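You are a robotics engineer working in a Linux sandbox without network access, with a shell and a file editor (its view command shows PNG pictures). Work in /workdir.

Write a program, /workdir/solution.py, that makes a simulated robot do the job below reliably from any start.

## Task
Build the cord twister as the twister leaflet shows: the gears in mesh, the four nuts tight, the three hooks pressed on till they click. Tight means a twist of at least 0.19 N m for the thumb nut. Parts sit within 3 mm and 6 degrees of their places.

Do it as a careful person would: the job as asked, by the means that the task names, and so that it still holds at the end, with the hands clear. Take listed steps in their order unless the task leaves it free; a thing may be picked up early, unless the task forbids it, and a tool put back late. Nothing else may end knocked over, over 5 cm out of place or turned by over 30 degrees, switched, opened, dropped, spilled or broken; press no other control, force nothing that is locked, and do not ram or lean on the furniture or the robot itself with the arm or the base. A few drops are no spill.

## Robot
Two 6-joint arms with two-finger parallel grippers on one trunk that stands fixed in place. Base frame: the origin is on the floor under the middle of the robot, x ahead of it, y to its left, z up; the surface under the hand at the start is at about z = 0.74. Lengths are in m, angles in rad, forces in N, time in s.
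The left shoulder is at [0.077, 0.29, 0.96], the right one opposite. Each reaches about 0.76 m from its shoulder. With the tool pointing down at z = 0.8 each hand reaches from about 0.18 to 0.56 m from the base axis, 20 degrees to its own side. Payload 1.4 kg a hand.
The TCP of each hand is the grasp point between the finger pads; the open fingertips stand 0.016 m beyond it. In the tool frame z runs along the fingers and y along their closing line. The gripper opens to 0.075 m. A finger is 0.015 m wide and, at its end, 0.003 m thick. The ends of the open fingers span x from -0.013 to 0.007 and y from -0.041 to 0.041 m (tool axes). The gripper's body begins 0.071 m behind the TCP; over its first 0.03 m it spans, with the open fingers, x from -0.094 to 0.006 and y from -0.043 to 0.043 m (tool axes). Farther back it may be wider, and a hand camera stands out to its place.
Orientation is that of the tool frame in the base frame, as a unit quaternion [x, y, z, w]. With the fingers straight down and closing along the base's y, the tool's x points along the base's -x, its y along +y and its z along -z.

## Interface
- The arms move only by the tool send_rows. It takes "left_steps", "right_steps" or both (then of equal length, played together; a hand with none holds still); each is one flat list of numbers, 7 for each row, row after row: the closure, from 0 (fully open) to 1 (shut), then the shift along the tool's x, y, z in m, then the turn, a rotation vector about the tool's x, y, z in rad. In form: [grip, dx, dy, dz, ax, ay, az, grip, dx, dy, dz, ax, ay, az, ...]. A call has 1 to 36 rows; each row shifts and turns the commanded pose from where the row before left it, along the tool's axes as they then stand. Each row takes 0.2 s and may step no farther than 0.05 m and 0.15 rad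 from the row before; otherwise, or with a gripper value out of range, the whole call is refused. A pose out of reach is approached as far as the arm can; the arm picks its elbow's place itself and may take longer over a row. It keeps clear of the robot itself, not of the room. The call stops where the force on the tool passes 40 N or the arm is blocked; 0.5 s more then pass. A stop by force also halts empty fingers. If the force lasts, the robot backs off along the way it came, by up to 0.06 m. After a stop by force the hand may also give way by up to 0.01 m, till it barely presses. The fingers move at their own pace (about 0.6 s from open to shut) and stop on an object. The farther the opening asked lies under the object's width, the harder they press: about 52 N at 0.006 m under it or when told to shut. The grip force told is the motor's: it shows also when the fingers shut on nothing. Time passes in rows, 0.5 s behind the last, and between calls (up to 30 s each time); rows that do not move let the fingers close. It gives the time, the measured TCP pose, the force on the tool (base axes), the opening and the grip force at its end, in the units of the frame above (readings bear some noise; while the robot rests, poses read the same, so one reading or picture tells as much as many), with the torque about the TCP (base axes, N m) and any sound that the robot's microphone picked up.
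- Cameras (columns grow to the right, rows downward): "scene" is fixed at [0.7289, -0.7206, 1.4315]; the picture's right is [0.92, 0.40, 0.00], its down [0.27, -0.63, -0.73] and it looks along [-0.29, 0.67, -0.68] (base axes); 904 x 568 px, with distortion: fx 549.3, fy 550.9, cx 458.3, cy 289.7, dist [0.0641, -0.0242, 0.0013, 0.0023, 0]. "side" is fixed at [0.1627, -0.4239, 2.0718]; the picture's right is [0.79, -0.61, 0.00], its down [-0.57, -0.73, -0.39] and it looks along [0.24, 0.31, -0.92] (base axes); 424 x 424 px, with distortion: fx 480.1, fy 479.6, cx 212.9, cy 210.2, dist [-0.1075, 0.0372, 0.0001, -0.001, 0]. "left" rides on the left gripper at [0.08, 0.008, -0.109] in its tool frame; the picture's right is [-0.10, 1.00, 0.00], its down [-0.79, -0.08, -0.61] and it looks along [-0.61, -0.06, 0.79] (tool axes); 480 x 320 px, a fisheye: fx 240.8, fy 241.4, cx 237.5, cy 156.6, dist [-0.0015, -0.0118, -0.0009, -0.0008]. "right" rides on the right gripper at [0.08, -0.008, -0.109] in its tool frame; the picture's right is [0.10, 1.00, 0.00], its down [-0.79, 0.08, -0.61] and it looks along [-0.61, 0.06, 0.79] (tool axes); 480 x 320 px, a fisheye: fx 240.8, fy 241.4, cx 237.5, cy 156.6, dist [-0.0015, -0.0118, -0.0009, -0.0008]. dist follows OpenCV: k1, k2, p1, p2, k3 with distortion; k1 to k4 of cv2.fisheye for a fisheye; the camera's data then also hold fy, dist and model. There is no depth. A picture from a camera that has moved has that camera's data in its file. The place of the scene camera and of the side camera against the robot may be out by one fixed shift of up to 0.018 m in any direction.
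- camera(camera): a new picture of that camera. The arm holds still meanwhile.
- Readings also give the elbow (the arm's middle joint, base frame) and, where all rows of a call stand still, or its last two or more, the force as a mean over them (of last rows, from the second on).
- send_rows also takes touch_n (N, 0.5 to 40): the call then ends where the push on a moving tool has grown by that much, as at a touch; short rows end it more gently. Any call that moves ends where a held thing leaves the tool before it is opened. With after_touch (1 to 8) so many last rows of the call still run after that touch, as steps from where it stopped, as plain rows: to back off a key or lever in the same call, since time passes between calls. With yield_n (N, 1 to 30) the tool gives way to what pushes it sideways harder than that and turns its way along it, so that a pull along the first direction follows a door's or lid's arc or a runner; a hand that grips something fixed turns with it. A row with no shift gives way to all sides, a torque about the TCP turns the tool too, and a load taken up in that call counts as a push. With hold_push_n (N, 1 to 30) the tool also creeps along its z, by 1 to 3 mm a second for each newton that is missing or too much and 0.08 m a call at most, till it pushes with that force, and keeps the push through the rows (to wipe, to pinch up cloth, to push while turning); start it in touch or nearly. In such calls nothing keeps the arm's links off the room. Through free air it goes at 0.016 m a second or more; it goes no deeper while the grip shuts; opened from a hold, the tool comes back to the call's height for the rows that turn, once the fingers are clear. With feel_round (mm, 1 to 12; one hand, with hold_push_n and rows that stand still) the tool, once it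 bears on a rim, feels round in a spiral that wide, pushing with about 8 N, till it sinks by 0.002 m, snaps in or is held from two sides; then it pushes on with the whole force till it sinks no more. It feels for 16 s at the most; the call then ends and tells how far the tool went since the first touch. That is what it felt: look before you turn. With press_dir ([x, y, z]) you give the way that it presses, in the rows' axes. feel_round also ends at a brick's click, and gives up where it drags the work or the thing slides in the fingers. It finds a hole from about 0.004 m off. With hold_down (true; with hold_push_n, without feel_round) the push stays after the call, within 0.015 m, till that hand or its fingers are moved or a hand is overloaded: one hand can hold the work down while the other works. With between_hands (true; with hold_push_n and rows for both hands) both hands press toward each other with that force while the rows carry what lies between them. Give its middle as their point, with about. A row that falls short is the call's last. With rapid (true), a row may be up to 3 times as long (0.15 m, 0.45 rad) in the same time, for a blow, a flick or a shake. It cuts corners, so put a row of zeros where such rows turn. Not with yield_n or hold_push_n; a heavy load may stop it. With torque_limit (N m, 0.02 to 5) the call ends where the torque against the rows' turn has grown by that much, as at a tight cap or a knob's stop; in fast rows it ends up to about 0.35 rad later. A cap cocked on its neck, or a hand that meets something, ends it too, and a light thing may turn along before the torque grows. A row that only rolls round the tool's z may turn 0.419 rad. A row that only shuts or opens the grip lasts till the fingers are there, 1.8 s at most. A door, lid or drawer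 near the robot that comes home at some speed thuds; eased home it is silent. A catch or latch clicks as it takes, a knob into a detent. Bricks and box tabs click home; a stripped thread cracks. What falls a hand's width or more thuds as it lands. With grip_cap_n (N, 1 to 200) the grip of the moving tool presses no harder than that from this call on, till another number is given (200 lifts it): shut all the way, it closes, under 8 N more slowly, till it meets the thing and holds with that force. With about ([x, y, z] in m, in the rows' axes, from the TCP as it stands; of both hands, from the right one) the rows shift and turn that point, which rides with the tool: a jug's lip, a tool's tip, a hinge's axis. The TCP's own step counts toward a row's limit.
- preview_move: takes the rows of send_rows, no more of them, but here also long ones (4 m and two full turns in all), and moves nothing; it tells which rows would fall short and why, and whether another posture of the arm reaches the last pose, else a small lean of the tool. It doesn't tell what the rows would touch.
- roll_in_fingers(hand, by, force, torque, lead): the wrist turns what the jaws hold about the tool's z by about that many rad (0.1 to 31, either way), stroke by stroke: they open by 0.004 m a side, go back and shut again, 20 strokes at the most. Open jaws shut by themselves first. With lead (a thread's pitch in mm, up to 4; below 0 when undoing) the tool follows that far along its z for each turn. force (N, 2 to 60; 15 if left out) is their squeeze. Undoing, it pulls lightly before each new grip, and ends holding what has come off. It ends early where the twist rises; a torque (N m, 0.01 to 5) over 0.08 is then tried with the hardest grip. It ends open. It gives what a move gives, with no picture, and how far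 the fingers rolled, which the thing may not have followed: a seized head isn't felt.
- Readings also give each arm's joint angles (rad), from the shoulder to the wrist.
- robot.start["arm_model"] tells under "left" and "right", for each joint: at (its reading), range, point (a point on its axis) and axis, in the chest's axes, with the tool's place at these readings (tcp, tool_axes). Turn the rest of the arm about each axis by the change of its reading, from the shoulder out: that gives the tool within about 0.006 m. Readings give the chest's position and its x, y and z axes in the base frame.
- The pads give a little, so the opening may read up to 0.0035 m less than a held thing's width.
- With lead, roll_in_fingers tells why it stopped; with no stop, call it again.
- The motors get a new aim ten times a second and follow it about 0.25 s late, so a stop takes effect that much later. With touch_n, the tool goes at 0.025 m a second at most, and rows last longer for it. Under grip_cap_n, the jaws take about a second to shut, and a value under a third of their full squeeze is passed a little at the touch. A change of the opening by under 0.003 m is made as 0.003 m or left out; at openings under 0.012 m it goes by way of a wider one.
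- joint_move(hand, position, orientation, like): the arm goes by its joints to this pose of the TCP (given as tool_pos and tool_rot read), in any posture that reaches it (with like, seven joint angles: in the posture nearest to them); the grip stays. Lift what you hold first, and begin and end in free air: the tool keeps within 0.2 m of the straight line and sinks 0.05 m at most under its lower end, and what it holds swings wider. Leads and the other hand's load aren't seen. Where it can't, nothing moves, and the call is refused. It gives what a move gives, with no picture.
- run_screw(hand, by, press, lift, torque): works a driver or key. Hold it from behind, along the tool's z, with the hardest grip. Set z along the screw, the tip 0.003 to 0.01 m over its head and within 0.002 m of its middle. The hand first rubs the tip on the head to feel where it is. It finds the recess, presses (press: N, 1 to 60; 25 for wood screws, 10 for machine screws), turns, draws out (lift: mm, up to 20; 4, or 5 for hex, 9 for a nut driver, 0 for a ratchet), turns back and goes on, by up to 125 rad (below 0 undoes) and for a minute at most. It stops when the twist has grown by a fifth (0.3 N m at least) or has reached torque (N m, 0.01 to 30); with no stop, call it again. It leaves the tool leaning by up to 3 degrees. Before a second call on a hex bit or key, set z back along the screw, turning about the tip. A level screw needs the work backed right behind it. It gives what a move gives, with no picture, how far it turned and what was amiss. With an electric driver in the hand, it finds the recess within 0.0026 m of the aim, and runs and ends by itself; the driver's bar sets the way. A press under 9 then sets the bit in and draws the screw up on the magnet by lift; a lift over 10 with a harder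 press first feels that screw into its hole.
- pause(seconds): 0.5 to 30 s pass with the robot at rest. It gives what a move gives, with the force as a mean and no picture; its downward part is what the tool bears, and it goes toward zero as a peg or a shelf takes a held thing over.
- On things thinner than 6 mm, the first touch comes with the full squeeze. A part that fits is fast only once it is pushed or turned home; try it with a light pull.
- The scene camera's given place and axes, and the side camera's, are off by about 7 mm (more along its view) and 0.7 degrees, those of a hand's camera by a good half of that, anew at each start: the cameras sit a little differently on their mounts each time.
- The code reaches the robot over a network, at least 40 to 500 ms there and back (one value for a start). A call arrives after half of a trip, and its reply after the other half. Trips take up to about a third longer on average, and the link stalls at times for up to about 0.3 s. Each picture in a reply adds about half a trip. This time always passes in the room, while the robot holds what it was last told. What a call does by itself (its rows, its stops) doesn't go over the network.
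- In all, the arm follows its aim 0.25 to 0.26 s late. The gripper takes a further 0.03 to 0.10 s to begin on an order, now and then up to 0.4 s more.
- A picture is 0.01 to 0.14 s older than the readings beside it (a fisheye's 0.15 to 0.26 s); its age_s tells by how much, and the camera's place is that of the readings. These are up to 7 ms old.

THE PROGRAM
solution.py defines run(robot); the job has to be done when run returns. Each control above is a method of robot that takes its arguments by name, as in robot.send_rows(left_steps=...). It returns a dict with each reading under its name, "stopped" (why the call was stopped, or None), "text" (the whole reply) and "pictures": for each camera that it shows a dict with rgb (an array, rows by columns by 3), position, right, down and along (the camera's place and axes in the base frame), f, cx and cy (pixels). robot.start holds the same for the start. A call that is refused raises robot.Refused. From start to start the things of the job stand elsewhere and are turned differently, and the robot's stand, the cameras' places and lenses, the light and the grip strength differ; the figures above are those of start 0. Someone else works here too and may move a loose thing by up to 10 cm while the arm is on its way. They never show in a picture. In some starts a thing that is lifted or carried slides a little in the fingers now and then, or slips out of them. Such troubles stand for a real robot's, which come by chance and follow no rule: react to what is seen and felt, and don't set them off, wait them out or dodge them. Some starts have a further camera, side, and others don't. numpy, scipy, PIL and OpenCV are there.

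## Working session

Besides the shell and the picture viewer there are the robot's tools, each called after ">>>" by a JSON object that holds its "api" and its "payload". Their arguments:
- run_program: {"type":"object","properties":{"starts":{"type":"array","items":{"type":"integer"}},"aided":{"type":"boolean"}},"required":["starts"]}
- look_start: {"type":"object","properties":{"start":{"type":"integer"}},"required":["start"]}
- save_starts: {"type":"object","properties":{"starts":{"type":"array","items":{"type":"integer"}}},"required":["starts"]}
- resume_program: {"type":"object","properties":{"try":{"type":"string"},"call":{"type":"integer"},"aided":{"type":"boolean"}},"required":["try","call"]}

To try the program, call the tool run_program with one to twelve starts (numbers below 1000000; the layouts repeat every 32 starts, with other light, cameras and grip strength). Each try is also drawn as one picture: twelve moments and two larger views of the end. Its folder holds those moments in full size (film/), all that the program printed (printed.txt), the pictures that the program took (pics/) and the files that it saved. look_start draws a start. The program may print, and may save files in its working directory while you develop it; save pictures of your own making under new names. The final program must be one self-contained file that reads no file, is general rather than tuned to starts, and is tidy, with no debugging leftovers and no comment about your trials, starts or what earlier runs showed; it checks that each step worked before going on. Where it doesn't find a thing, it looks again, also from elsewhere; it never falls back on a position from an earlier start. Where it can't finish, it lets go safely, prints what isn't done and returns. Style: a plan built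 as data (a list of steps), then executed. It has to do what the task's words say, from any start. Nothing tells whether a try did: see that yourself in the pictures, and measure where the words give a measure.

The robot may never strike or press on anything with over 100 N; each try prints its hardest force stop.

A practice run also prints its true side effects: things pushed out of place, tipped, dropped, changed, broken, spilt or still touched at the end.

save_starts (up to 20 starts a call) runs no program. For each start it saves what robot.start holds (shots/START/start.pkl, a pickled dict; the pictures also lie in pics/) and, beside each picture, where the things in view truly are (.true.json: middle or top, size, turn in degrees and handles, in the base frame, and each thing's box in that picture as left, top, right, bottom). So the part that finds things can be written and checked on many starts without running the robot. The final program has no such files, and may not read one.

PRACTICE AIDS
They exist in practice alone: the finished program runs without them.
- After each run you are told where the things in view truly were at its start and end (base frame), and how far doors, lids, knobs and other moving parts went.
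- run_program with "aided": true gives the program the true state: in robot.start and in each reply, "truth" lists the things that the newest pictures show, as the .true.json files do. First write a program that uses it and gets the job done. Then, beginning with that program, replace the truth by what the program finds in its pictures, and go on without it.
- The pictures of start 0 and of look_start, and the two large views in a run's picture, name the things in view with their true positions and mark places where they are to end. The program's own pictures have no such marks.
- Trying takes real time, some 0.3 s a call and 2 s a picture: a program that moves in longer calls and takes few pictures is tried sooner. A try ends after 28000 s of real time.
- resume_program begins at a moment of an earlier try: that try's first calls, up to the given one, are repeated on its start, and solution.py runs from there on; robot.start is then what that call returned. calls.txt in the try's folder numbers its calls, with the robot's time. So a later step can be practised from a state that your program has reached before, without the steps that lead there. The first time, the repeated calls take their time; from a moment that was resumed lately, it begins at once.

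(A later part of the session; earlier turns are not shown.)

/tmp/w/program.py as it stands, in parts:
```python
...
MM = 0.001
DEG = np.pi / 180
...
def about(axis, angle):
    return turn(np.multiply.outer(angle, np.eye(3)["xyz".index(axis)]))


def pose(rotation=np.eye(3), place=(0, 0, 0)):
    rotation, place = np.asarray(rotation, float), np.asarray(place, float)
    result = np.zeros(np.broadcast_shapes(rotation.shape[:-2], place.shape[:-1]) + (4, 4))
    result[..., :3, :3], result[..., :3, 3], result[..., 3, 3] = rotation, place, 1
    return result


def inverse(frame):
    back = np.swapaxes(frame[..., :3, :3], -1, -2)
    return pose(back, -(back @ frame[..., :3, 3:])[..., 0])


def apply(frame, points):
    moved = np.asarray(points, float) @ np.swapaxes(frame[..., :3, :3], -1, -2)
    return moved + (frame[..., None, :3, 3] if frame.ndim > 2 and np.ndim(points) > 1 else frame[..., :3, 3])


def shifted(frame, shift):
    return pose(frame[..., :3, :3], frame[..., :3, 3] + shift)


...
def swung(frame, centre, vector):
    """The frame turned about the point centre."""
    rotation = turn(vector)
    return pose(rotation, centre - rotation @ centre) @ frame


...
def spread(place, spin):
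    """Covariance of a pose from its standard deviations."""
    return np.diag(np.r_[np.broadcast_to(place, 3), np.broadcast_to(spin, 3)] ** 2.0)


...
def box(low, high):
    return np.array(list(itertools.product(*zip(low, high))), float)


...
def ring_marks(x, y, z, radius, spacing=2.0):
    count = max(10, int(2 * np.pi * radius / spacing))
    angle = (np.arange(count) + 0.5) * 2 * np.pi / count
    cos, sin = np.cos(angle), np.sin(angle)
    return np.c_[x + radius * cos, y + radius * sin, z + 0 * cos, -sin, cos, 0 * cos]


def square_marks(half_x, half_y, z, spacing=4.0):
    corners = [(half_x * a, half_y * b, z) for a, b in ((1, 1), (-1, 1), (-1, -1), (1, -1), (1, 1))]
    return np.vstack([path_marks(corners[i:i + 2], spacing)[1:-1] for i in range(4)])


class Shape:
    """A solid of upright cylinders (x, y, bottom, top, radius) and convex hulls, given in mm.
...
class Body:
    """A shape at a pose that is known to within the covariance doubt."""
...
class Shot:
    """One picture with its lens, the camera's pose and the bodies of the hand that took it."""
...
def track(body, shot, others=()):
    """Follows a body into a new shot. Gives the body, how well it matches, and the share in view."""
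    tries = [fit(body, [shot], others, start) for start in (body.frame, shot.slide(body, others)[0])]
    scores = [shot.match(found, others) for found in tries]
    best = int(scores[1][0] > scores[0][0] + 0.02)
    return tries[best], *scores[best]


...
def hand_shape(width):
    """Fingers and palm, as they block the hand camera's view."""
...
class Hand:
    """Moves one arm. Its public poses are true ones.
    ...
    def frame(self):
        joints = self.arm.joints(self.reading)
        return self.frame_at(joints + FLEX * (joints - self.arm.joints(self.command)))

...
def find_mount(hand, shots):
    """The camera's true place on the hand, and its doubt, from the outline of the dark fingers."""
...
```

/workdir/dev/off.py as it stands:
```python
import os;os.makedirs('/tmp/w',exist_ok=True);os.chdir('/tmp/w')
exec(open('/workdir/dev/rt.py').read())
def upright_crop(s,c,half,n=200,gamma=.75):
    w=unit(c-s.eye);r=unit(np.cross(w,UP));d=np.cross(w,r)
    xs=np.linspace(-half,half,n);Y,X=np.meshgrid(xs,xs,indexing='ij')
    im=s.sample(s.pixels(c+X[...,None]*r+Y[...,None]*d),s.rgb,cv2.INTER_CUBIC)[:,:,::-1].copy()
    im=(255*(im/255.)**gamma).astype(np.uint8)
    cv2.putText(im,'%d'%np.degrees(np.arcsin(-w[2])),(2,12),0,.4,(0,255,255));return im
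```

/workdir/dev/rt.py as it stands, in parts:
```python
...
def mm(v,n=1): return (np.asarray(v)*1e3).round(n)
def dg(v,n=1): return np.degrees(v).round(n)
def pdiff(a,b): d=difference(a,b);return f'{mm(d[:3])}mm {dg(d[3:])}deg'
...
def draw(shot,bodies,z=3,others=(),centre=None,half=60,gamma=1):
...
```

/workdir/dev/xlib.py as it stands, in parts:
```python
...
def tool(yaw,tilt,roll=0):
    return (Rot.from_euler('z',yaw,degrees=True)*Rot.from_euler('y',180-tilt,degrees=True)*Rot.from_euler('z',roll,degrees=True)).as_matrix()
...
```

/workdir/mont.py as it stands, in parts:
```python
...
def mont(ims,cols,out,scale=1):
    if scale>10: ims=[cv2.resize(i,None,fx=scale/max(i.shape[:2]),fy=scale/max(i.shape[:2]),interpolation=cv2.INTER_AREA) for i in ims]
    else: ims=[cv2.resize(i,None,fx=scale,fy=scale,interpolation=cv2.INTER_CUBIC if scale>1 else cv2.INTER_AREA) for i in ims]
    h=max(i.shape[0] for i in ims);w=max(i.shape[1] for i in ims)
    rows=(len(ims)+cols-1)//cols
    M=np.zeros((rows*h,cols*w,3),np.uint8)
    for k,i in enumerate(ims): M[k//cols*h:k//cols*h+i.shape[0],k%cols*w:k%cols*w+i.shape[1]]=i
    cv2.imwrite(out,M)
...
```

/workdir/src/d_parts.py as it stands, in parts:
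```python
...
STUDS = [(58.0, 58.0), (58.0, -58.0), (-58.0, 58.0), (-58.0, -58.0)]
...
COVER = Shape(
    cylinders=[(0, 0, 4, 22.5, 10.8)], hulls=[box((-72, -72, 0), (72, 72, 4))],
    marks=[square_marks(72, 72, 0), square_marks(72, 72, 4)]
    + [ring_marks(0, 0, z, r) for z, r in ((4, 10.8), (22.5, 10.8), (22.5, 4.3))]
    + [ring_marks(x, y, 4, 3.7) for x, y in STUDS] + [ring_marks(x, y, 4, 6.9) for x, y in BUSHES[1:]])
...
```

```bash
cd /workdir && cat dev/rt.py | head -120; cat src/i_grasp.py
```

```text
# dev runtime: exec'd by the dev solution.py
import glob,sys,pickle,os,time,types,traceback
sys.path[:0]=['/workdir']
_src=''.join(open(f).read() for f in sorted(glob.glob('/workdir/src/*.py')))
open('program.py','w').write(_src)
M=types.ModuleType('prog');sys.modules['prog']=M
exec(compile(_src,os.path.abspath('program.py'),'exec'),M.__dict__)
globals().update({k:v for k,v in M.__dict__.items() if not k.startswith('__')})
np.set_printoptions(precision=4,suppress=True,linewidth=200)
_log=open('log.txt','a')
def say(*a): print(*a,file=_log,flush=True)
def mm(v,n=1): return (np.asarray(v)*1e3).round(n)
def dg(v,n=1): return np.degrees(v).round(n)
def pdiff(a,b): d=difference(a,b);return f'{mm(d[:3])}mm {dg(d[3:])}deg'
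T0=time.time()
class Spy:
    def __init__(s,robot,calls=0):
        s.r=robot;s.start=robot.start;s.Refused=robot.Refused;s.n=calls;s.truth={};s.last_truth=robot.start.get('truth');s.verbose=True
    def __getstate__(s): return {'n':s.n}
    def __getattr__(s,name):
        if name.startswith('__') or name=='r': raise AttributeError(name)
        def call(**kw):
            if time.time()-T0>globals().get('LIMIT',2400): raise TimeoutError('LIMIT')
            r=getattr(s.r,name)(**kw);s.n+=1
            if r.get('truth') is not None: s.last_truth=r['truth']
            if name=='camera': say(f'#{s.n} camera',kw['camera'])
            else:
                h='left' if 'left_steps' in kw or kw.get('hand')=='left' else 'right'
                o={k:(np.round(v,3).tolist() if not isinstance(v,(str,bool)) else v) for k,v in kw.items() if not k.endswith('_steps')}
                extra=[l for l in r['text'].split('\n') if not l.startswith(('left_','right_','time','chest','truth')) and l.strip() and 'joints allow' not in l]
                say(f"#{s.n} t={r['time']:.1f} {name[:9]} {h[0]} {len(kw.get(h+'_steps',[]))//7} {o or ''} p={mm(r[h+'_tool_pos'])} F={r[h+'_contact_force']} T={r[h+'_ft_torque']} w={r[h+'_grip_width']*1e3:.1f} g={r[h+'_gripper_force']}",' | '.join(extra)[:400])
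            return r
        return call
def _shot_get(s):
    d=dict(s.__dict__);[d.pop(k,None) for k in('image','slant','grain')];return d
def _shot_set(s,d):
    s.__dict__.update(d);s.prepare()
M.Shot.__getstate__=_shot_get;M.Shot.__setstate__=_shot_set
def _hand_set(s,d):
    s.__dict__.update(d)
    if np.ndim(s.stand)==1: s.stand=M.pose(place=s.stand);s.stretch=M.pose()
M.Hand.__setstate__=_hand_set
class _P(pickle.Pickler):
    def persistent_id(s,o):
        if isinstance(o,Spy): return 'robot'
        if isinstance(o,(M.Shape,getattr(M,'Kind',M.Shape))):
            for k,v in M.__dict__.items():
                if v is o: return k
def dump(o,f): _P(open(f,'wb')).dump(o)
def undump(f,robot=None):
    class U(pickle.Unpickler):
        def persistent_load(s,k): return robot if k=='robot' else M.__dict__[k]
    return U(open(f,'rb')).load()
def checkpoint(cell,name):
    dump(cell,f'cp_{name}.pkl');say(f'== checkpoint {name} call {cell.robot.n}')
def draw(shot,bodies,z=3,others=(),centre=None,half=60,gamma=1):
    im=cv2.resize(shot.rgb[:,:,::-1],None,fx=z,fy=z,interpolation=cv2.INTER_CUBIC)
    if gamma!=1: im=(255*(im/255.)**gamma).astype(np.uint8)
    for k,b in enumerate(bodies):
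        for u in shot.outline(b,others)[1]: cv2.circle(im,tuple(int(round(x)) for x in (u+.5)*z-.5),1,[(255,0,255),(0,255,255),(255,255,0)][k%3],-1)
    if centre is not None:
        u=shot.pixels(centre) if len(centre)==3 else np.array(centre,float)
        im=cv2.getRectSubPix(im,(int(2*half*z),int(2*half*z)),tuple(np.clip(np.round(u*z),0,np.array(im.shape[1::-1])-1)))
    return im
from mont import mont
KINDS_BY={'drive gear':DRIVE,'small gear':PINION,'spacer':SLEEVE,'thumb nut':THUMB_NUT,'strand hook':STRAND_HOOK,'gear cover':LID}
_track=M.track;TRACKS=[];LASTT=[]
def _tr(body,shot,others=(),*a,**k):
    b,sc,sh=_track(body,shot,others,*a,**k);LASTT.append((b,sc));del LASTT[:-9]
    if VERBOSE[0]:
        name=[k for k,v in M.__dict__.items() if v is body.shape];name=name[0] if name else '?'
        n=len(TRACKS);TRACKS.append(0)
        say(f'    track{n} {name} sc {sc:.2f} sh {sh:.2f} moved {pdiff(b.frame,body.frame)} sd {mm(np.sqrt(np.diag(b.doubt))[:3])} at {mm(b.frame[:3,3])}')
        if VERBOSE[0]>1:
            os.makedirs('ov',exist_ok=True);half=min(200,int(max(body.shape.radius*1.3,.03)*240/np.linalg.norm(b.middle-shot.eye)))
            z=max(2,int(round(150/half)));im=draw(shot,[b],z,others,centre=b.middle,half=half,gamma=.75)
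            cv2.imwrite(f'ov/{n:03d}.jpg',im)
    return b,sc,sh
VERBOSE=[0];M.track=_tr
def seed_truth(cell,T):
    for t in T:
        k=KINDS_BY[t['name']];R=about('z',np.radians(t['yaw']+(90 if k is LID else 0)))@about('y',np.radians(t['tilt']))
        cell.parts.append(Part(k,pose(R,np.array(t['centre'])-R@k.shape.middle),spread([.003,.003,.001],np.radians([.3,.3,3]))))
def seat_frame(cell,x,y,z): return cell.base.frame@pose(place=np.array([x,y,z])*MM)
def klog(hand):
    q=hand.arm.joints(hand.reading);dq=hand.arm.joints(hand.command)-q
    _,J=jacobian(lambda s:difference(hand.arm.forward(q+s),hand.arm.forward(q)),np.zeros(6))
    tau=J.T@np.r_[hand.force,hand.reply[hand.side+'_ft_torque']]
    print(*dq,*tau,file=open('k.txt','a'))

# ---------------------------------------------------------------- grasps

SPARE_GAP, THIN = 10 * MM, 10 * MM
FLIPPED = about("x", np.pi)


def pad_contact(points):
    """Which points (x, y, z in the tool's axes) lie between the finger pads."""
    x, z = points[..., 0] / MM, points[..., 2] / MM
    return (z < 15.5) & (z > -14) & (x < 6) & (x > np.interp(-z, -FINGER_CUTS[:, 0], FINGER_CUTS[:, 1]) + 1)


class Kind:
    """A kind of part, of which the kit has count.

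    It shows on the chart's layer colour, at the height over the bench. holds are the round sections (bottom, top,
    diameter) that the fingers may pinch. tilts are those at which it lies on a flat top, leans those at which it may
    lean on an edge. rests maps the tilts at which it may be let go to the tilts at which it then lies. teeth is how
    often its outline repeats in a turn, 0 if it is round. meshes tells that its turn matters, and flips that both
    ends are alike. proof is how well its outline has to fit the pictures.
    """

    def __init__(self, name, count, shape, colour, height, holds, tilts, leans=(), rests=(), teeth=0, meshes=False,
                 flips=False, proof=0.43):
        self.name, self.count, self.shape, self.colour, self.height = name, count, shape, colour, height * MM
        self.tilts, self.leans, self.rests = tilts, leans, dict(rests)
        self.teeth, self.meshes, self.flips, self.proof = teeth, meshes, flips, proof
        self.core = np.mean(holds[0][:2]) * MM * UP
        tables = [self.pinches(*np.array(hold) * MM) for hold in holds]
        self.grasps, self.widths, self.flaws = (np.concatenate(column) for column in zip(*tables))
        self.slants = np.arctan2(self.grasps[:, 0, 2], -self.grasps[:, 2, 2])

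    def pinches(self, bottom, top, width):
        """Tool poses in the part's axes that close along its y, with their widths and what each lacks in hold."""
        pads = np.array([(-4, 0, 0), (-2, 0, 5), (0, 0, 9), (0, 0, 12.5), (-4, 0, 12.5), (3, 0, 12.5)]) * MM
        heights = np.linspace(bottom + 2 * MM, top - 2 * MM, 2 + int((top - bottom) / (7 * MM)))
        tilt, pad, height = grid(np.radians(np.arange(-180, 180, 5)), np.arange(len(pads)), heights)
        axes = tool_axes(0, tilt)
        grasps = pose(axes, np.outer(height, UP) - (axes @ pads[pad][..., None])[..., 0])
        line = apply(inverse(grasps), np.outer(np.arange(bottom + 0.25 * MM, top, 0.5 * MM), UP))
        errors = 1.5 * MM * np.array([(1, 0, 0), (-1, 0, 0), (0, 0, 1), (0, 0, -1)])
        contact = np.min([pad_contact(line + error).sum(1) for error in errors], 0) * 0.5 * MM
        free = clearance(hand_balls(width + 4 * MM), grasps, [Body(self.shape, pose())])
        good = (contact > 1.9 * MM) & (free > 1.5 * MM)
        ahead = np.min([clearance(hand_balls(width + SPARE_GAP), shifted(grasps, 3 * MM * grasps[:, :3, :3] @ error),
                                  [Body(self.shape, pose())]) for error in unit(errors[:3])], 0)
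        on_hub = [clearance(hand_balls(width + 4 * MM), shifted(grasps, -sag * MM * UP), [Body(self.shape, pose())]) < 0
                  for sag in (2.5, 3.5, 4.5)]
        flaws = (1.5 * np.clip(1 - contact / (10 * MM), 0, 1) ** 2 + np.array([0, 0, 0.1, 0.5, 1.2, 1.2])[pad]
                 + 0.4 * np.clip(1 - ahead / (2 * MM), 0, 1) + 0.5 * (width < THIN) * np.sum(on_hub, 0))
        return grasps[good], np.full(good.sum(), width), flaws[good]


class Stances:
    """The ways in which the hands can hold a part at any of the given frames, each with a cost.

    The costs first count reach and height alone; check adds the nearness of obstacles.
    """

    def __init__(self, hands, kind, frames, grasps, widths):
        self.hands, self.kind, self.frames = hands, kind, frames
        rise = frames[:, 2, :3] @ grasps[:, :3, :3].transpose(2, 1, 0)
        at, grasp = np.nonzero((rise[2] < -0.15) & (rise[0] < 0.7) & (abs(rise[1]) < 0.55))
        floors = np.minimum(apply(frames, kind.shape.skin)[..., 2].min(1), MAT_LEVEL).clip(TABLE_LEVEL)
        columns = []
        for k, hand in enumerate(hands):
            balls = hand.balls(20 * MM)
            balls = balls[ConvexHull(balls[:, :3]).vertices]
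            for piece in np.array_split(np.arange(len(at)), 1 + len(at) // 20000):
                tools = frames[at[piece]] @ grasps[grasp[piece]]
                margin = hand.margin(tools)
                heights = tools[:, 2, 3:] + tools[:, 2, :3] @ balls[:, :3].T - balls[:, 3]
                room = np.minimum(heights.min(1) - TABLE_LEVEL, heights[:, balls[:, 2] > 0].min(1) - floors[at[piece]])
                good = (margin > 0.02) & (room > LEAST_ROOM)
                tools, piece = tools[good], piece[good]
                cost = (np.clip(1 - margin[good] / 0.4, 0, 1) ** 2 + 0.6 * (1 + tools[:, 2, 2])
                        + 2 * abs(tools[:, 2, 1]) + 0.05 * abs(hand.joints(tools)[:, 5]) + hand.staleness(tools))
                columns.append((np.full(len(piece), k), at[piece], grasp[piece], tools, cost, crowding(room[good])))
        self.hand, self.at, self.grasp, self.tools, self.plain, crowded = map(np.concatenate, zip(*columns))
        self.widths, self.cost = widths[self.grasp], self.plain + crowded
        self.checked, self.ways = np.zeros(len(self.cost), bool), np.tile(UP, (len(self.cost), 1))

    def check(self, chosen, obstacles):
        """Finds the way in and out of the chosen stances, straight up or along the fingers, and their true costs."""
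        own = [Body(self.kind.shape, pose())]
        for k, width in set(zip(self.hand[chosen], self.widths[chosen])):
            these = chosen[(self.hand[chosen] == k) & (self.widths[chosen] == width)]
            hand, tools = self.hands[k], self.tools[these]
            balls, bodies = hand.balls(width + SPARE_GAP), obstacles(hand)
            to_part = inverse(self.frames[self.at[these]])

            def scrapes(ways):
                return np.any([clearance(balls, to_part @ shifted(tools, s * MM * ways), own) < 1.5 * MM
                               for s in (6, 14, 24)], 0)

            ways = np.where(scrapes(UP)[:, None], -tools[:, :3, 2], UP)
            path = [tools, shifted(tools, 15 * MM * UP), shifted(tools, HOVER * ways)]
            room = np.min([clearance(balls, frames, bodies) - extra * MM for frames, extra in zip(path, (0, 1, 3))], 0)
            blocked = (room < LEAST_ROOM) | scrapes(ways) | (hand.margin(path[2]) < 0.01)
            self.cost[these] = np.where(blocked, np.inf, self.plain[these] + crowding(room))
            self.checked[these], self.ways[these] = True, ways


HOVER, LEAST_ROOM = 35 * MM, 1.5 * MM


def crowding(room):
    return 2 * np.clip(1 - room / (6 * MM), 0, 1) ** 2


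def spins(frame, start=0.0):
    return frame @ pose(about("z", start + np.radians(np.arange(0, 360, 10))))


def laid_on(shape, axes, spot):
    """The frame with these axes in which the shape stands on the spot."""
    middle, lowest = axes @ shape.middle, (shape.skin @ axes[2]).min()
    return pose(axes, spot - [middle[0], middle[1], lowest])


def resting_frames(kind, spot):
    """Frames in which the part may be let go on the spot, and a label of the pose that each one ends in."""
    frames, labels = [], []
    for (tilt, rest), sign, yaw in itertools.product(kind.rests.items(), (1, -1), range(0, 360, 20)):
        if tilt or sign > 0:
            frames.append(laid_on(kind.shape, about("z", yaw * DEG) @ about("y", sign * tilt * DEG), spot))
            labels.append((*spot, rest, (yaw + 90 - 90 * sign) % 360 if rest % 180 else 0))
    return frames, labels


class Move:
    """One pick and put: the hand, its pose and way out at either end, and the part's frame at the far end."""

    def __init__(self, part, stances, pick, put, final, cost):
        self.hand, self.width = stances.hands[stances.hand[pick]], stances.widths[pick]
        self.pick, self.put, self.final, self.cost = stances.tools[pick], stances.tools[put], final, cost
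        self.pick_way, self.put_way = stances.ways[pick], stances.ways[put]
        self.goal = self.put @ inverse(self.pick) @ part.frame


def plan_move(hands, part, goals, spots, obstacles, dislikes=None):
    """The first move of the cheapest chain that takes the part to a goal, setting it down on spots if need be.

    goals are pairs of a frame and a cost, and dislikes further costs of the kind's grasps for the last move.
    The search runs over poses of the part and grasps, linked by stances.
    """
    kind, axes = part.kind, part.frame[:3, :3]
    level = np.arctan2(-axes[2, 1], -axes[2, 0]) if abs(axes[2, 2]) < 0.99 else 0.0
    ends = [(frame, cost) for frame, cost in goals] + [(flipped(f, kind), cost) for f, cost in goals if kind.flips]
    frames = [spins(frame, level) for frame in [part.frame] + [frame for frame, _ in ends]]
    extra = np.repeat([0] + [cost for _, cost in ends], 36)
    places = [0] * 36 + [1] * 36 * len(ends)
    phases = list(np.arange(len(places)) % (36 // np.gcd(36, kind.teeth))) if kind.meshes else [0] * len(places)
    names = {}
    for spot in spots:
        resting, labels = resting_frames(kind, spot)
        frames.append(np.array(resting).reshape(-1, 4, 4))
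        places += [names.setdefault(label, 2 + len(names)) for label in labels]
    stances = Stances(hands, kind, np.concatenate(frames), kind.grasps, kind.widths)
    padding = np.zeros(len(places) - len(extra), int)
    place, extra, phase = (np.r_[column, padding][stances.at] for column in (places, extra, phases))
    _, grasp = np.unique((phase * 2 + stances.hand) * len(kind.grasps) + stances.grasp, return_inverse=True)
    flaws = kind.flaws[stances.grasp]
    if dislikes is not None:
        extra = extra + (place == 1) * dislikes[stances.grasp]

    def least(index, values):
        found = np.full(max(len(names) + 2, index.max(initial=0) + 1), np.inf)
        np.minimum.at(found, index, values)
        return found

    def spread_from(source, leave, arrive):
        """Least costs from the source pose to each stance's pose and grasp."""
        at_pose = np.where(np.arange(len(names) + 2) == source, 0, np.inf)
        for _ in range(4 if spots else 1):
            in_hand = least(grasp, at_pose[place] + leave)
            at_pose = np.minimum(at_pose, least(place, in_hand[grasp] + arrive))
        return at_pose[place], in_hand[grasp]

    for _ in range(200):
        picks = np.where(place == 1, np.inf, stances.cost + flaws + 3 * (place > 1))
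        puts = np.where(place == 0, np.inf, stances.cost + extra)
        before_pick, before_put = spread_from(0, picks, puts)
        after_put, after_pick = spread_from(1, puts, picks)
        through = np.minimum(before_pick + picks + after_pick, before_put + puts + after_put)
        best = through.min(initial=np.inf)
        if np.isinf(best):
            return None
        if np.all(stances.checked[through < best + 1e-6]):
            pick = np.where(place == 0, picks + after_pick, np.inf).argmin()
            put = np.where(grasp == grasp[pick], puts + after_put, np.inf).argmin()
            return Move(part, stances, pick, put, place[put] == 1, best)
        waiting = np.flatnonzero(~stances.checked & np.isfinite(through))
        stances.check(waiting[np.argsort(through[waiting])[:150]], obstacles)
    return None


def flipped(frame, kind):
    return frame @ pose(FLIPPED, 2 * kind.shape.middle[2] * UP)


DRIVE = Kind("drive gear", 1, DRIVE_GEAR, "red", 30, [(43.2, 54.5, 15.8), (54.5, 68, 7.4), (34, 43.2, 53.5)],
             (0, 54, 133), (40, 68, 106, 120), {54: 54, 40: 54, 70: 54}, teeth=20)
PINION = Kind("small gear", 3, SMALL_GEAR, "detail", 16, [(20.8, 32.2, 15.8), (32.2, 50, 7.4)],
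              (0, 39, 115), (25, 55, 98, 128), {39: 39, 55: 39}, teeth=12, meshes=True)
SLEEVE = Kind("spacer", 4, SPACER, "dark", 14, [(0, 35.5, 15.8)],
              (0, 90), (74,), {0: 0, 90: 90, 180: 180}, flips=True, proof=0.56)
THUMB_NUT = Kind("thumb nut", 4, NUT, "yellow", 8, [(6, 14, 24.8)],
                 (0, 46, 90, 180), (14, 30, 60, 75, 110, 135, 160),
                 {0: 0, 12: 0, 50: 50, 65: 50, 90: 90, 100: 90, 180: 180}, proof=0.55)
STRAND_HOOK = Kind("hook", 3, HOOK, "detail", 8, [(0, 17, 17.4)],
                   (0, 90), (55, 73, 107), {0: 0, 12: 0, 90: 90}, teeth=1, proof=0.45)
LID = Kind("cover", 1, COVER, "yellow", 12, [(4, 22.5, 21.6)], (0,), teeth=1, meshes=True, proof=0.55)
KINDS = (LID, DRIVE, PINION, THUMB_NUT, SLEEVE, STRAND_HOOK)


class Part(Body):
    """A part of the kit. seat is where it has been fitted, and unsure tells that it may have moved."""

    def __init__(self, kind, frame, doubt):
        super().__init__(kind.shape, frame, doubt)
        self.kind, self.seat, self.unsure = kind, None, False
```

```bash
cd /workdir && cat src/c_shape.py | head -150; cat src/k_cell.py
```

```text
# ---------------------------------------------------------------- shapes

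WIRE_RADIUS = 1.0 * MM


def box(low, high):
    return np.array(list(itertools.product(*zip(low, high))), float)


def path_marks(points, spacing=2.0):
    """Evenly spread points with their directions along a polyline."""
    points = np.asarray(points, float)
    lengths = np.r_[0, np.cumsum(np.linalg.norm(np.diff(points, axis=0), axis=1))]
    count = max(2, int(round(lengths[-1] / spacing)))
    at = (np.arange(count) + 0.5) * lengths[-1] / count
    piece = np.searchsorted(lengths, at) - 1
    direction = unit(points[piece + 1] - points[piece])
    return np.c_[points[piece] + direction * (at - lengths[piece])[:, None], direction]


def ring_marks(x, y, z, radius, spacing=2.0):
    count = max(10, int(2 * np.pi * radius / spacing))
    angle = (np.arange(count) + 0.5) * 2 * np.pi / count
    cos, sin = np.cos(angle), np.sin(angle)
    return np.c_[x + radius * cos, y + radius * sin, z + 0 * cos, -sin, cos, 0 * cos]


def square_marks(half_x, half_y, z, spacing=4.0):
    corners = [(half_x * a, half_y * b, z) for a, b in ((1, 1), (-1, 1), (-1, -1), (1, -1), (1, 1))]
    return np.vstack([path_marks(corners[i:i + 2], spacing)[1:-1] for i in range(4)])


class Shape:
    """A solid of upright cylinders (x, y, bottom, top, radius) and convex hulls, given in mm.

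    marks are points and directions of its sharp edges, and sides the cylinders whose outline shows.
    wire is the middle line of a thin wire on it. bulk is a plainer shape around it, for keeping clear of it.
    """

    def __init__(self, cylinders=(), hulls=(), marks=(), sides=None, wire=None, bulk=None):
        self.bulk = bulk or self
        self.wire = np.zeros((0, 6)) if wire is None else path_marks(wire) * [MM, MM, MM, 1, 1, 1]
        self.cylinders = np.array(cylinders, float).reshape(-1, 5) * MM
        self.sides = self.cylinders if sides is None else np.array(sides, float).reshape(-1, 5) * MM
        self.corners = [np.array(corners, float) * MM for corners in hulls]
        self.hulls = [np.unique(ConvexHull(c).equations.round(7), axis=0) for c in self.corners]
        self.marks = np.vstack([np.zeros((0, 6)), *marks]) * [MM, MM, MM, 1, 1, 1]
        rims = [ring_marks(x, y, z, r, 5 * MM)[:, :3] for x, y, low, top, r in self.cylinders
                for z in np.linspace(low, top, 2 + int((top - low) / 0.012))]
        self.skin = np.vstack(rims + self.corners + [self.wire[:, :3]])
        self.low, self.high = self.skin.min(0), self.skin.max(0)
        self.middle = (self.low + self.high) / 2
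        self.radius = np.linalg.norm(self.skin - self.middle, axis=1).max()

    def edges(self, eye):
        across = np.c_[WIRE_RADIUS * unit(np.cross(self.wire[:, 3:], eye - self.wire[:, :3])), 0 * self.wire[:, 3:]]
        found = [self.marks, self.wire + across, self.wire - across]
        for x, y, low, top, radius in self.sides:
            offset = eye[:2] - (x, y)
            half = np.arccos(min(radius / (np.linalg.norm(offset) + 1e-9), 1))
            count = max(2, int((top - low) / (2 * MM)))
            z = low + (np.arange(count) + 0.5) * (top - low) / count
            for angle in heading(offset) + np.array([-half, half]):
                found.append(np.c_[0 * z + x + radius * np.cos(angle), 0 * z + y + radius * np.sin(angle),
                                   z, 0 * z, 0 * z, 0 * z + 1])
        found = np.vstack(found)
        return found[:, :3], found[:, 3:]

    def hides(self, eye, points, grown=-0.2 * MM):
        """Which of the points lie behind the solid, seen from eye."""
        ray = points - eye
        ray = np.where(abs(ray) < 1e-9, 1e-9, ray)
        hidden = np.zeros(len(points), bool)
        for x, y, low, top, radius in self.cylinders:
            offset = eye[:2] - (x, y)
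            a, b = (ray[:, :2] ** 2).sum(1), ray[:, :2] @ offset
            square = b * b - a * (offset @ offset - (radius + grown) ** 2)
            root = np.sqrt(np.maximum(square, 0))
            ends = np.sort((np.array([low - grown, top + grown]) - eye[2]) / ray[:, 2:], axis=1)
            enter, leave = np.maximum((-b - root) / a, ends[:, 0]), np.minimum((-b + root) / a, ends[:, 1])
            hidden |= (square > 0) & (np.maximum(enter, 0) < np.minimum(leave, 1))
        for planes in self.hulls:
            slope = ray @ planes[:, :3].T
            slope = np.where(abs(slope) < 1e-12, 1e-12, slope)
            cut = (grown - planes[:, :3] @ eye - planes[:, 3]) / slope
            hidden |= np.where(slope < 0, cut, 0).max(1) < np.where(slope > 0, cut, 1).min(1).clip(None, 1)
        return hidden

    def distance(self, points):
        nearest = np.full(len(points), 1.0)
        for x, y, low, top, radius in self.cylinders:
            out = np.hypot(points[:, 0] - x, points[:, 1] - y) - radius
            over = np.maximum(low - points[:, 2], points[:, 2] - top)
            nearest = np.minimum(nearest, np.where((out > 0) & (over > 0), np.hypot(out, over), np.maximum(out, over)))
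        for planes in self.hulls:
            nearest = np.minimum(nearest, (points @ planes[:, :3].T + planes[:, 3]).max(1))
        return nearest


class Body:
    """A shape at a pose that is known to within the covariance doubt."""

    def __init__(self, shape, frame, doubt=None):
        self.shape, self.frame, self.doubt = shape, frame, doubt

    @property
    def middle(self):
        return apply(self.frame, self.shape.middle)

    def hides(self, eye, points, **grown):
        back = inverse(self.frame)
        return self.shape.hides(apply(back, eye), apply(back, points), **grown)

    def distance(self, points, horizon=0.06):
        """Distances to the body, exact as far as the horizon."""
        local, shape = apply(inverse(self.frame), points), self.shape.bulk
        near = ((local > shape.low - horizon) & (local < shape.high + horizon)).all(-1)
        found = np.full(near.shape, horizon)
        found[near] = np.minimum(shape.distance(local[near]), horizon)
        return found


# ---------------------------------------------------------------- the work cell

class Cell:
    """The two hands and what is known about the bench. level is the height that the hands travel and look above."""

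    def __init__(self, robot):
        self.robot = robot
        self.hands = [Hand(robot, "left"), Hand(robot, "right")]
        self.fixtures = [Body(STAND, pose()), Body(TABLE, pose(place=(0.4, 0, PLATE_LEVEL)))]
        self.base, self.parts, self.survey = None, [], []
        self.level = HIGH_LEVEL

    def partner(self, hand):
        return self.hands[hand is self.hands[0]]

    def obstacles(self, hand, skip=()):
        """What the hand has to keep clear of once its partner is out of the way."""
        other = self.partner(hand)
        idle = other.bodies() + other.held() if other.busy else [Body(IDLE_HAND, self.rest_pose(other))]
        return [b for b in self.fixtures + self.parts if not any(b is s for s in skip)] + idle

    def others(self, *skip):
        """The bodies on the bench that may hide something."""
        return [b for b in self.fixtures[3:] + self.parts if not any(b is s for s in skip)]

    def rest_pose(self, hand):
        return pose(tool_axes(0.5 * np.sign(hand.arm.root[1]), 0), hand.arm.root * [0, 1.42, 0] + [0.28, 0, 0.98])

    def travel(self, hand, goal, rest=2):
        """Takes the hand through free air to the goal, with its partner out of the way unless that is busy."""
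        other = self.partner(hand)
        if not other.busy and np.linalg.norm(difference(other.aim, self.rest_pose(other))[:3]) > 0.02:
            if self.way(other, self.rest_pose(other)) is None:
                self.park(hand)
            self.park(other)
        self.move(hand, goal, rest)

    def park(self, hand):
        self.move(hand, self.rest_pose(hand), 1)

    def way(self, hand, goal):
        """Waypoints from where the hand is to the goal, after a step aside if need be; None if there are none."""
        bodies = self.fixtures + self.parts + self.partner(hand).bodies() + self.partner(hand).held()
        balls = hand.balls(max(hand.gap, hand.width), hand.load)
        for aside in (0 * UP, -hand.aim[:3, 2], *unit(ring_marks(0, 0, 0.3, 1)[::2, :3])):
            steps = shifted(hand.aim, np.outer(np.arange(0, 70, 10), aside) * MM)
            gaps = clearance(balls, steps, bodies)
            if not aside.any() or hand.margin(steps).min() > 0 and gaps.min() > min(gaps[0], 4 * MM) - MM:
                path = route(hand, steps[-1], hand.within_reach(goal), bodies, self.level)
                if path is not None:
                    return [*steps[1:]] * bool(aside.any()) + [*path]
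        return None

    def move(self, hand, goal, rest):
        for patience in (1, 2, 5):
            path = self.way(hand, goal)
            if path is None:
                raise Trouble(f"the {hand.side} hand finds no free way")
            stopped = hand.play(path, rest=rest)
            if not stopped and lengths(np.array([hand.frame, hand.aim]), 5 * MM, 1.1 * DEG)[0] < patience:
                return
            if stopped not in (None, "out of reach"):
                break
            hand.anchor()
        raise Trouble(f"the {hand.side} hand did not get to its place: {stopped or 'it lags behind'}")

    def look_from(self, hand, frame):
        self.travel(hand, frame, rest=3)
        return hand.look()

    def overview(self, stations):
        """Pictures of the bench from camera stations (x, y on the hand's own side, tilt)."""
        shots = []
        for hand in self.hands:
            for x, y, tilt in stations:
                eye = np.array([x, y * np.sign(hand.arm.root[1]), 1.06])
                axes = tool_axes(0.3 * heading(eye - hand.arm.root), tilt * DEG)
                nearer = np.outer(np.arange(0, 0.5, 0.05), (hand.arm.root - eye) * [1, 1, 0])
                frames = pose(axes, eye + nearer - axes @ hand.mount[:3, 3])
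                shots.append(self.look_from(hand, frames[np.argmax(hand.margin(frames) > 0.1)]))
        self.survey += shots
        return shots

    def set_base(self, base):
        self.base = base
        self.fixtures[1:] = [Body(shape, base.frame) for shape in (TABLE, MAT, STOPS, RACK, RAILS)]
        self.fixtures += [base, Body(LEAFLET, base.frame @ pose(place=LEAFLET_PLACE - [30 * MM, 0, 0]))]

    def find_station(self):
        """Finds the base and calibrates both arms on it."""
        for hand in self.hands:
            hand.anchor()
        for stations in OVERVIEWS:
            found = [body for body in map(find_base, self.overview(stations)) if body]
            if found:
                break
        else:
            raise Trouble("the base is nowhere to be seen")
        self.set_base(consensus(found))
        for hand in self.hands[::-1]:
            self.view_base(hand)
        for _ in range(3):
            base, agreeing = calibrate(self.hands, self.survey)
        if agreeing < 5:
            raise Trouble("the views of the base do not agree")
        self.set_base(base)
        self.fixtures[-1] = find_leaflet(base, self.survey)

    def view_base(self, hand, count=8):
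        """Takes pictures of the base from postures that differ as much as they can."""
        frames, sights, distances = viewpoints(hand, self.base.frame[:3, 3], np.arange(0.21, 0.46, 0.04))
        balls = hand.balls(OPENING)
        high = lowest_point(balls, frames) > HIGH_LEVEL + 15 * MM
        cost = np.where(high, view_costs(sights, distances, 60 * DEG), np.inf)
        frames = frames[np.argsort(cost)[:max(60, np.sum(cost < cost.min() + 1.6))]]
        frames = frames[clearance(balls, frames, self.obstacles(hand)) > 35 * MM]
        joints, chosen = hand.joints(frames), [0]
        while len(chosen) < min(2 * count, len(frames)):
            apart = np.linalg.norm((joints[:, None] - joints[chosen]) * [2, 1, 1, 1, 1, 0.5], axis=2)
            chosen.append(int(apart.min(1).argmax()))
        seen = 0
        for k in sorted(chosen[:count], key=lambda k: joints[k, 5]) + chosen[count:]:
            if seen < count:
                self.survey.append(self.look_from(hand, frames[k]))
                seen += find_base(self.survey[-1]) is not None

    def look_at(self, target, distance, elevation=55, unlike=(), skip=()):
        """A picture of the target, from another side than the shots unlike."""
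        hand, frame = self.viewpoint(target, distance, elevation, [shot.eye for shot in unlike], 40, skip)
        shot = self.look_from(hand, frame)
        shot.blockers += hand.held()
        return shot

    def viewpoint(self, target, distance, elevation, eyes, apart, skip=()):
        """A hand that is not busy and its pose for a clear view of the target, at about the distance and elevation.

        The line of sight is to be apart by so many degrees from those of the eyes. The bodies skip may hide the target.
        """
        options = []
        probes = target + box(*np.array([(-10, -10, -2), (10, 10, 6)]) * MM)
        screens = [b for b in self.others(*skip) if b.distance(target[None], 0.1)[0] < 0.1]
        screens += [Body(hand_shape(hand.width), hand.frame) for hand in self.hands if hand.busy]
        for hand in [hand for hand in self.hands if not hand.busy]:
            frames, sights, distances = viewpoints(hand, target, distance + np.arange(0, 0.3, 0.03), sides=(-20, 0, 20))
            balls, bodies = hand.balls(OPENING, hand.load), self.obstacles(hand)
            room = (30 if self.partner(hand).busy else 18) * MM
            cost = view_costs(sights, distances, elevation * DEG)
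            cost += 0.15 * abs(hand.joints(frames) - hand.joints(hand.aim)).sum(1)
            if self.partner(hand).busy:
                cost -= 2.2 * np.log(1.05 - self.partner(hand).hidden_share(sights))
            for eye in eyes:
                cost += 0.075 * np.maximum(apart - np.arccos(abs(sights @ unit(target - eye)).clip(0, 1)) / DEG, 0)
            order = np.argsort(np.where(lowest_point(balls, frames) > self.level, cost, np.inf))[:900]
            free = (k for piece in np.array_split(order, 15) if len(piece)
                    for k in piece[clearance(balls, frames[piece], bodies) > room])
            for k in itertools.islice(free, 60):
                eye = target - distances[k] * sights[k]
                hidden = np.any([b.hides(eye, probes) for b in screens + hand.held(frames[k])], 0)
                options.append((cost[k] + 6 * np.mean(hidden), hand, frames[k]))
                if not np.any(hidden):
                    break
        if not options:
            raise Trouble("no camera can be brought to look there")
        return min(options, key=lambda option: option[0])[1:]


LOW_LEVEL, HIGH_LEVEL = 0.806, 0.85
OVERVIEWS = [[(0.22, 0.38, -12), (0.40, 0.40, 12), (0.40, 0.12, 12), (0.22, 0.12, -12)],
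             [(0.25, 0.25, -10), (0.33, 0.50, 0), (0.46, 0.27, 22), (0.33, 0.02, 5)]]
```

```bash
cd /workdir && cat > dev/t100.py <<'EOF'
exec(open('/workdir/dev/off.py').read())
import json
from PIL import Image
D='/workdir/runs/044_start123/pics/'
def load(n):
    j=json.load(open(D+n+'.json'));j['rgb']=np.array(Image.open(D+n+'.png').convert('RGB'));return j
class R: pass
import pickle
st=pickle.load(open('/workdir/shots/27/start.pkl','rb')) if os.path.exists('/workdir/shots/27/start.pkl') else None
r=R();r.start=st
h=Hand(r,'right')
print('told mount',h.told_mount)
names=sorted([f[:-4] for f in os.listdir(D) if f.endswith('right.png')],key=lambda s:int(s.split('_')[0]))
print(names[:14])
sh=[]
for n in names[1:10]:
    s=Shot(load(n));s.width=.0749;sh.append(s)
mount,d=find_mount(h,sh);print(pdiff(mount,h.told_mount))
ASM=Shape([(x,y,0,35.5,7.9) for x,y in STUDS]+[(0,0,39.5,58,10.8)]+[(x,y,39.5,54.3,2.8) for x,y in STUDS[2:]],hulls=[box((-72,-72,35.5),(72,72,39.5)),box((-78,-78,-8),(78,78,0))],
  marks=[square_marks(72,72,35.5),square_marks(72,72,39.5),square_marks(78,78,0),square_marks(78,78,-8),ring_marks(0,0,58,10.8)]+[ring_marks(x,y,0,7.9) for x,y in STUDS])
ims=[]
for n,w in (('985_right',.0388),('1005_right',.0388),('1097_right',.0388)):
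    s=Shot(load(n));s.tool=s.told@inverse(h.told_mount);s.frame=s.tool@mount;s.blockers=[Body(hand_shape(w),s.tool)]
    best=None
    rng=np.random.default_rng(0)
    for k in range(60):
        g=pose(about('z',0),np.array([.591,.013,.778])+rng.normal(0,.010,3))
        g=swung(g,s.eye,rng.normal(0,.02,3))
        b,sc,shr=track(Body(ASM,g,spread(.01,.05)),s)
        if best is None or sc>best[1]: best=(b,sc)
    for _ in range(4): b,sc,_=track(Body(ASM,best[0].frame,spread(.003,.02)),s);best=(b,sc) if sc>best[1] else best
    b=best[0]
    c=apply(b.frame,np.array([58,-58,39.7+2.5])*MM)
    print(n,'sc',best[1],'tool tilt',dg(np.arccos(-s.tool[2,2])),'elev cam over cover',mm(apply(inverse(b.frame),s.eye)),'centre in tool',mm(apply(inverse(s.tool),c)), 'after 25 down', mm(apply(inverse(s.tool),c+25*MM*b.frame[:3,2])))
    cov=Body(COVER,b.frame@pose(place=[0,0,.0355]),spread(1.5*MM,.3*DEG))
    for off in ([0,0,0],[3,0,0],[-3,0,0],[0,3,0],[0,-3,0],[0,0,3],[0,0,-3],[0,0,5],[0,0,-5]):
        f,sc,_=track(Body(COVER,shifted(cov.frame,np.array(off)*MM),cov.doubt),s)
        print('   ',off,'->',mm(apply(f.frame,[.058,-.058,0])-apply(cov.frame,[.058,-.058,0])),round(sc,2))
    ims.append(draw(s,[b],3)[:500,300:])
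mont(ims,1,'/workdir/v/m.png',.8)
EOF
python dev/t100.py
```

```text
told mount [[ 0.0957 -0.7873 -0.609   0.0803]
 [ 0.9954  0.0752  0.0592 -0.0076]
 [-0.0008 -0.6119  0.7909 -0.1092]
 [ 0.      0.      0.      1.    ]]
['000_right', '017_right', '019_right', '022_right', '024_right', '027_right', '029_right', '031_right', '034_right', '036_right', '038_right', '041_right', '043_right', '088_right']
[ 5.9  0.2 -1.7]mm [-0.2  0.1 -0. ]deg
985_right sc 0.5413462720597074 tool tilt 58.0 elev cam over cover [   0.7 -191.5   65.2] centre in tool [31.7 -4.1 25.7] after 25 down [10.2 -3.9 12.9]
    [0, 0, 0] -> [ 0.1 -0.5  0.2] 0.43
    [3, 0, 0] -> [ 0.2 -0.4  0.1] 0.43
    [-3, 0, 0] -> [-0.  -0.6  0.2] 0.44
    [0, 3, 0] -> [ 0.2  1.7 -0. ] 0.41
    [0, -3, 0] -> [ 0.1 -2.6  0.5] 0.45
    [0, 0, 3] -> [ 0.2 -0.3  0.4] 0.43
    [0, 0, -3] -> [ 0.1 -0.4  0.1] 0.43
    [0, 0, 5] -> [ 0.1 -0.8  0.3] 0.44
    [0, 0, -5] -> [ 0.1 -0.2  0.1] 0.42
1005_right sc 0.3315856601790033 tool tilt 46.7 elev cam over cover [ -29.2 -171.8   88.9] centre in tool [25.6 -1.2 27.1] after 25 down [ 7.1  0.3 10.4]
    [0, 0, 0] -> [ 0.3  0.7 -0.1] 0.27
    [3, 0, 0] -> [ 1.5 -1.1  0.5] 0.25
    [-3, 0, 0] -> [-0.3  1.6  0.1] 0.27
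    [0, 3, 0] -> [ 0.5  3.1 -0.1] 0.29
    [0, -3, 0] -> [-0.1 -2.5 -0. ] 0.25
    [0, 0, 3] -> [1.3 3.8 1.1] 0.24
    [0, 0, -3] -> [ 0.2  1.2 -0.2] 0.27
    [0, 0, 5] -> [1.2 0.7 0.8] 0.25
    [0, 0, -5] -> [-0.2  0.6 -0.4] 0.25
1097_right sc 0.6448974880332428 tool tilt 68.7 elev cam over cover [  25.7 -195.9   37.9] centre in tool [33.5 -4.5 20.6] after 25 down [10.  -4.1 12. ]
    [0, 0, 0] -> [ 0.2 -0.5  0.3] 0.57
    [3, 0, 0] -> [ 0.3 -0.7  0.2] 0.58
    [-3, 0, 0] -> [ 0.1 -0.3  0.2] 0.57
    [0, 3, 0] -> [0.1 2.1 0.6] 0.54
    [0, -3, 0] -> [ 0.4 -2.9  0.1] 0.61
    [0, 0, 3] -> [ 0.2 -0.1  0.4] 0.56
    [0, 0, -3] -> [-0.2 -0.1 -4.4] 0.51
    [0, 0, 5] -> [0.2 0.  0.5] 0.56
    [0, 0, -5] -> [-0.2 -0.1 -4.4] 0.51
```

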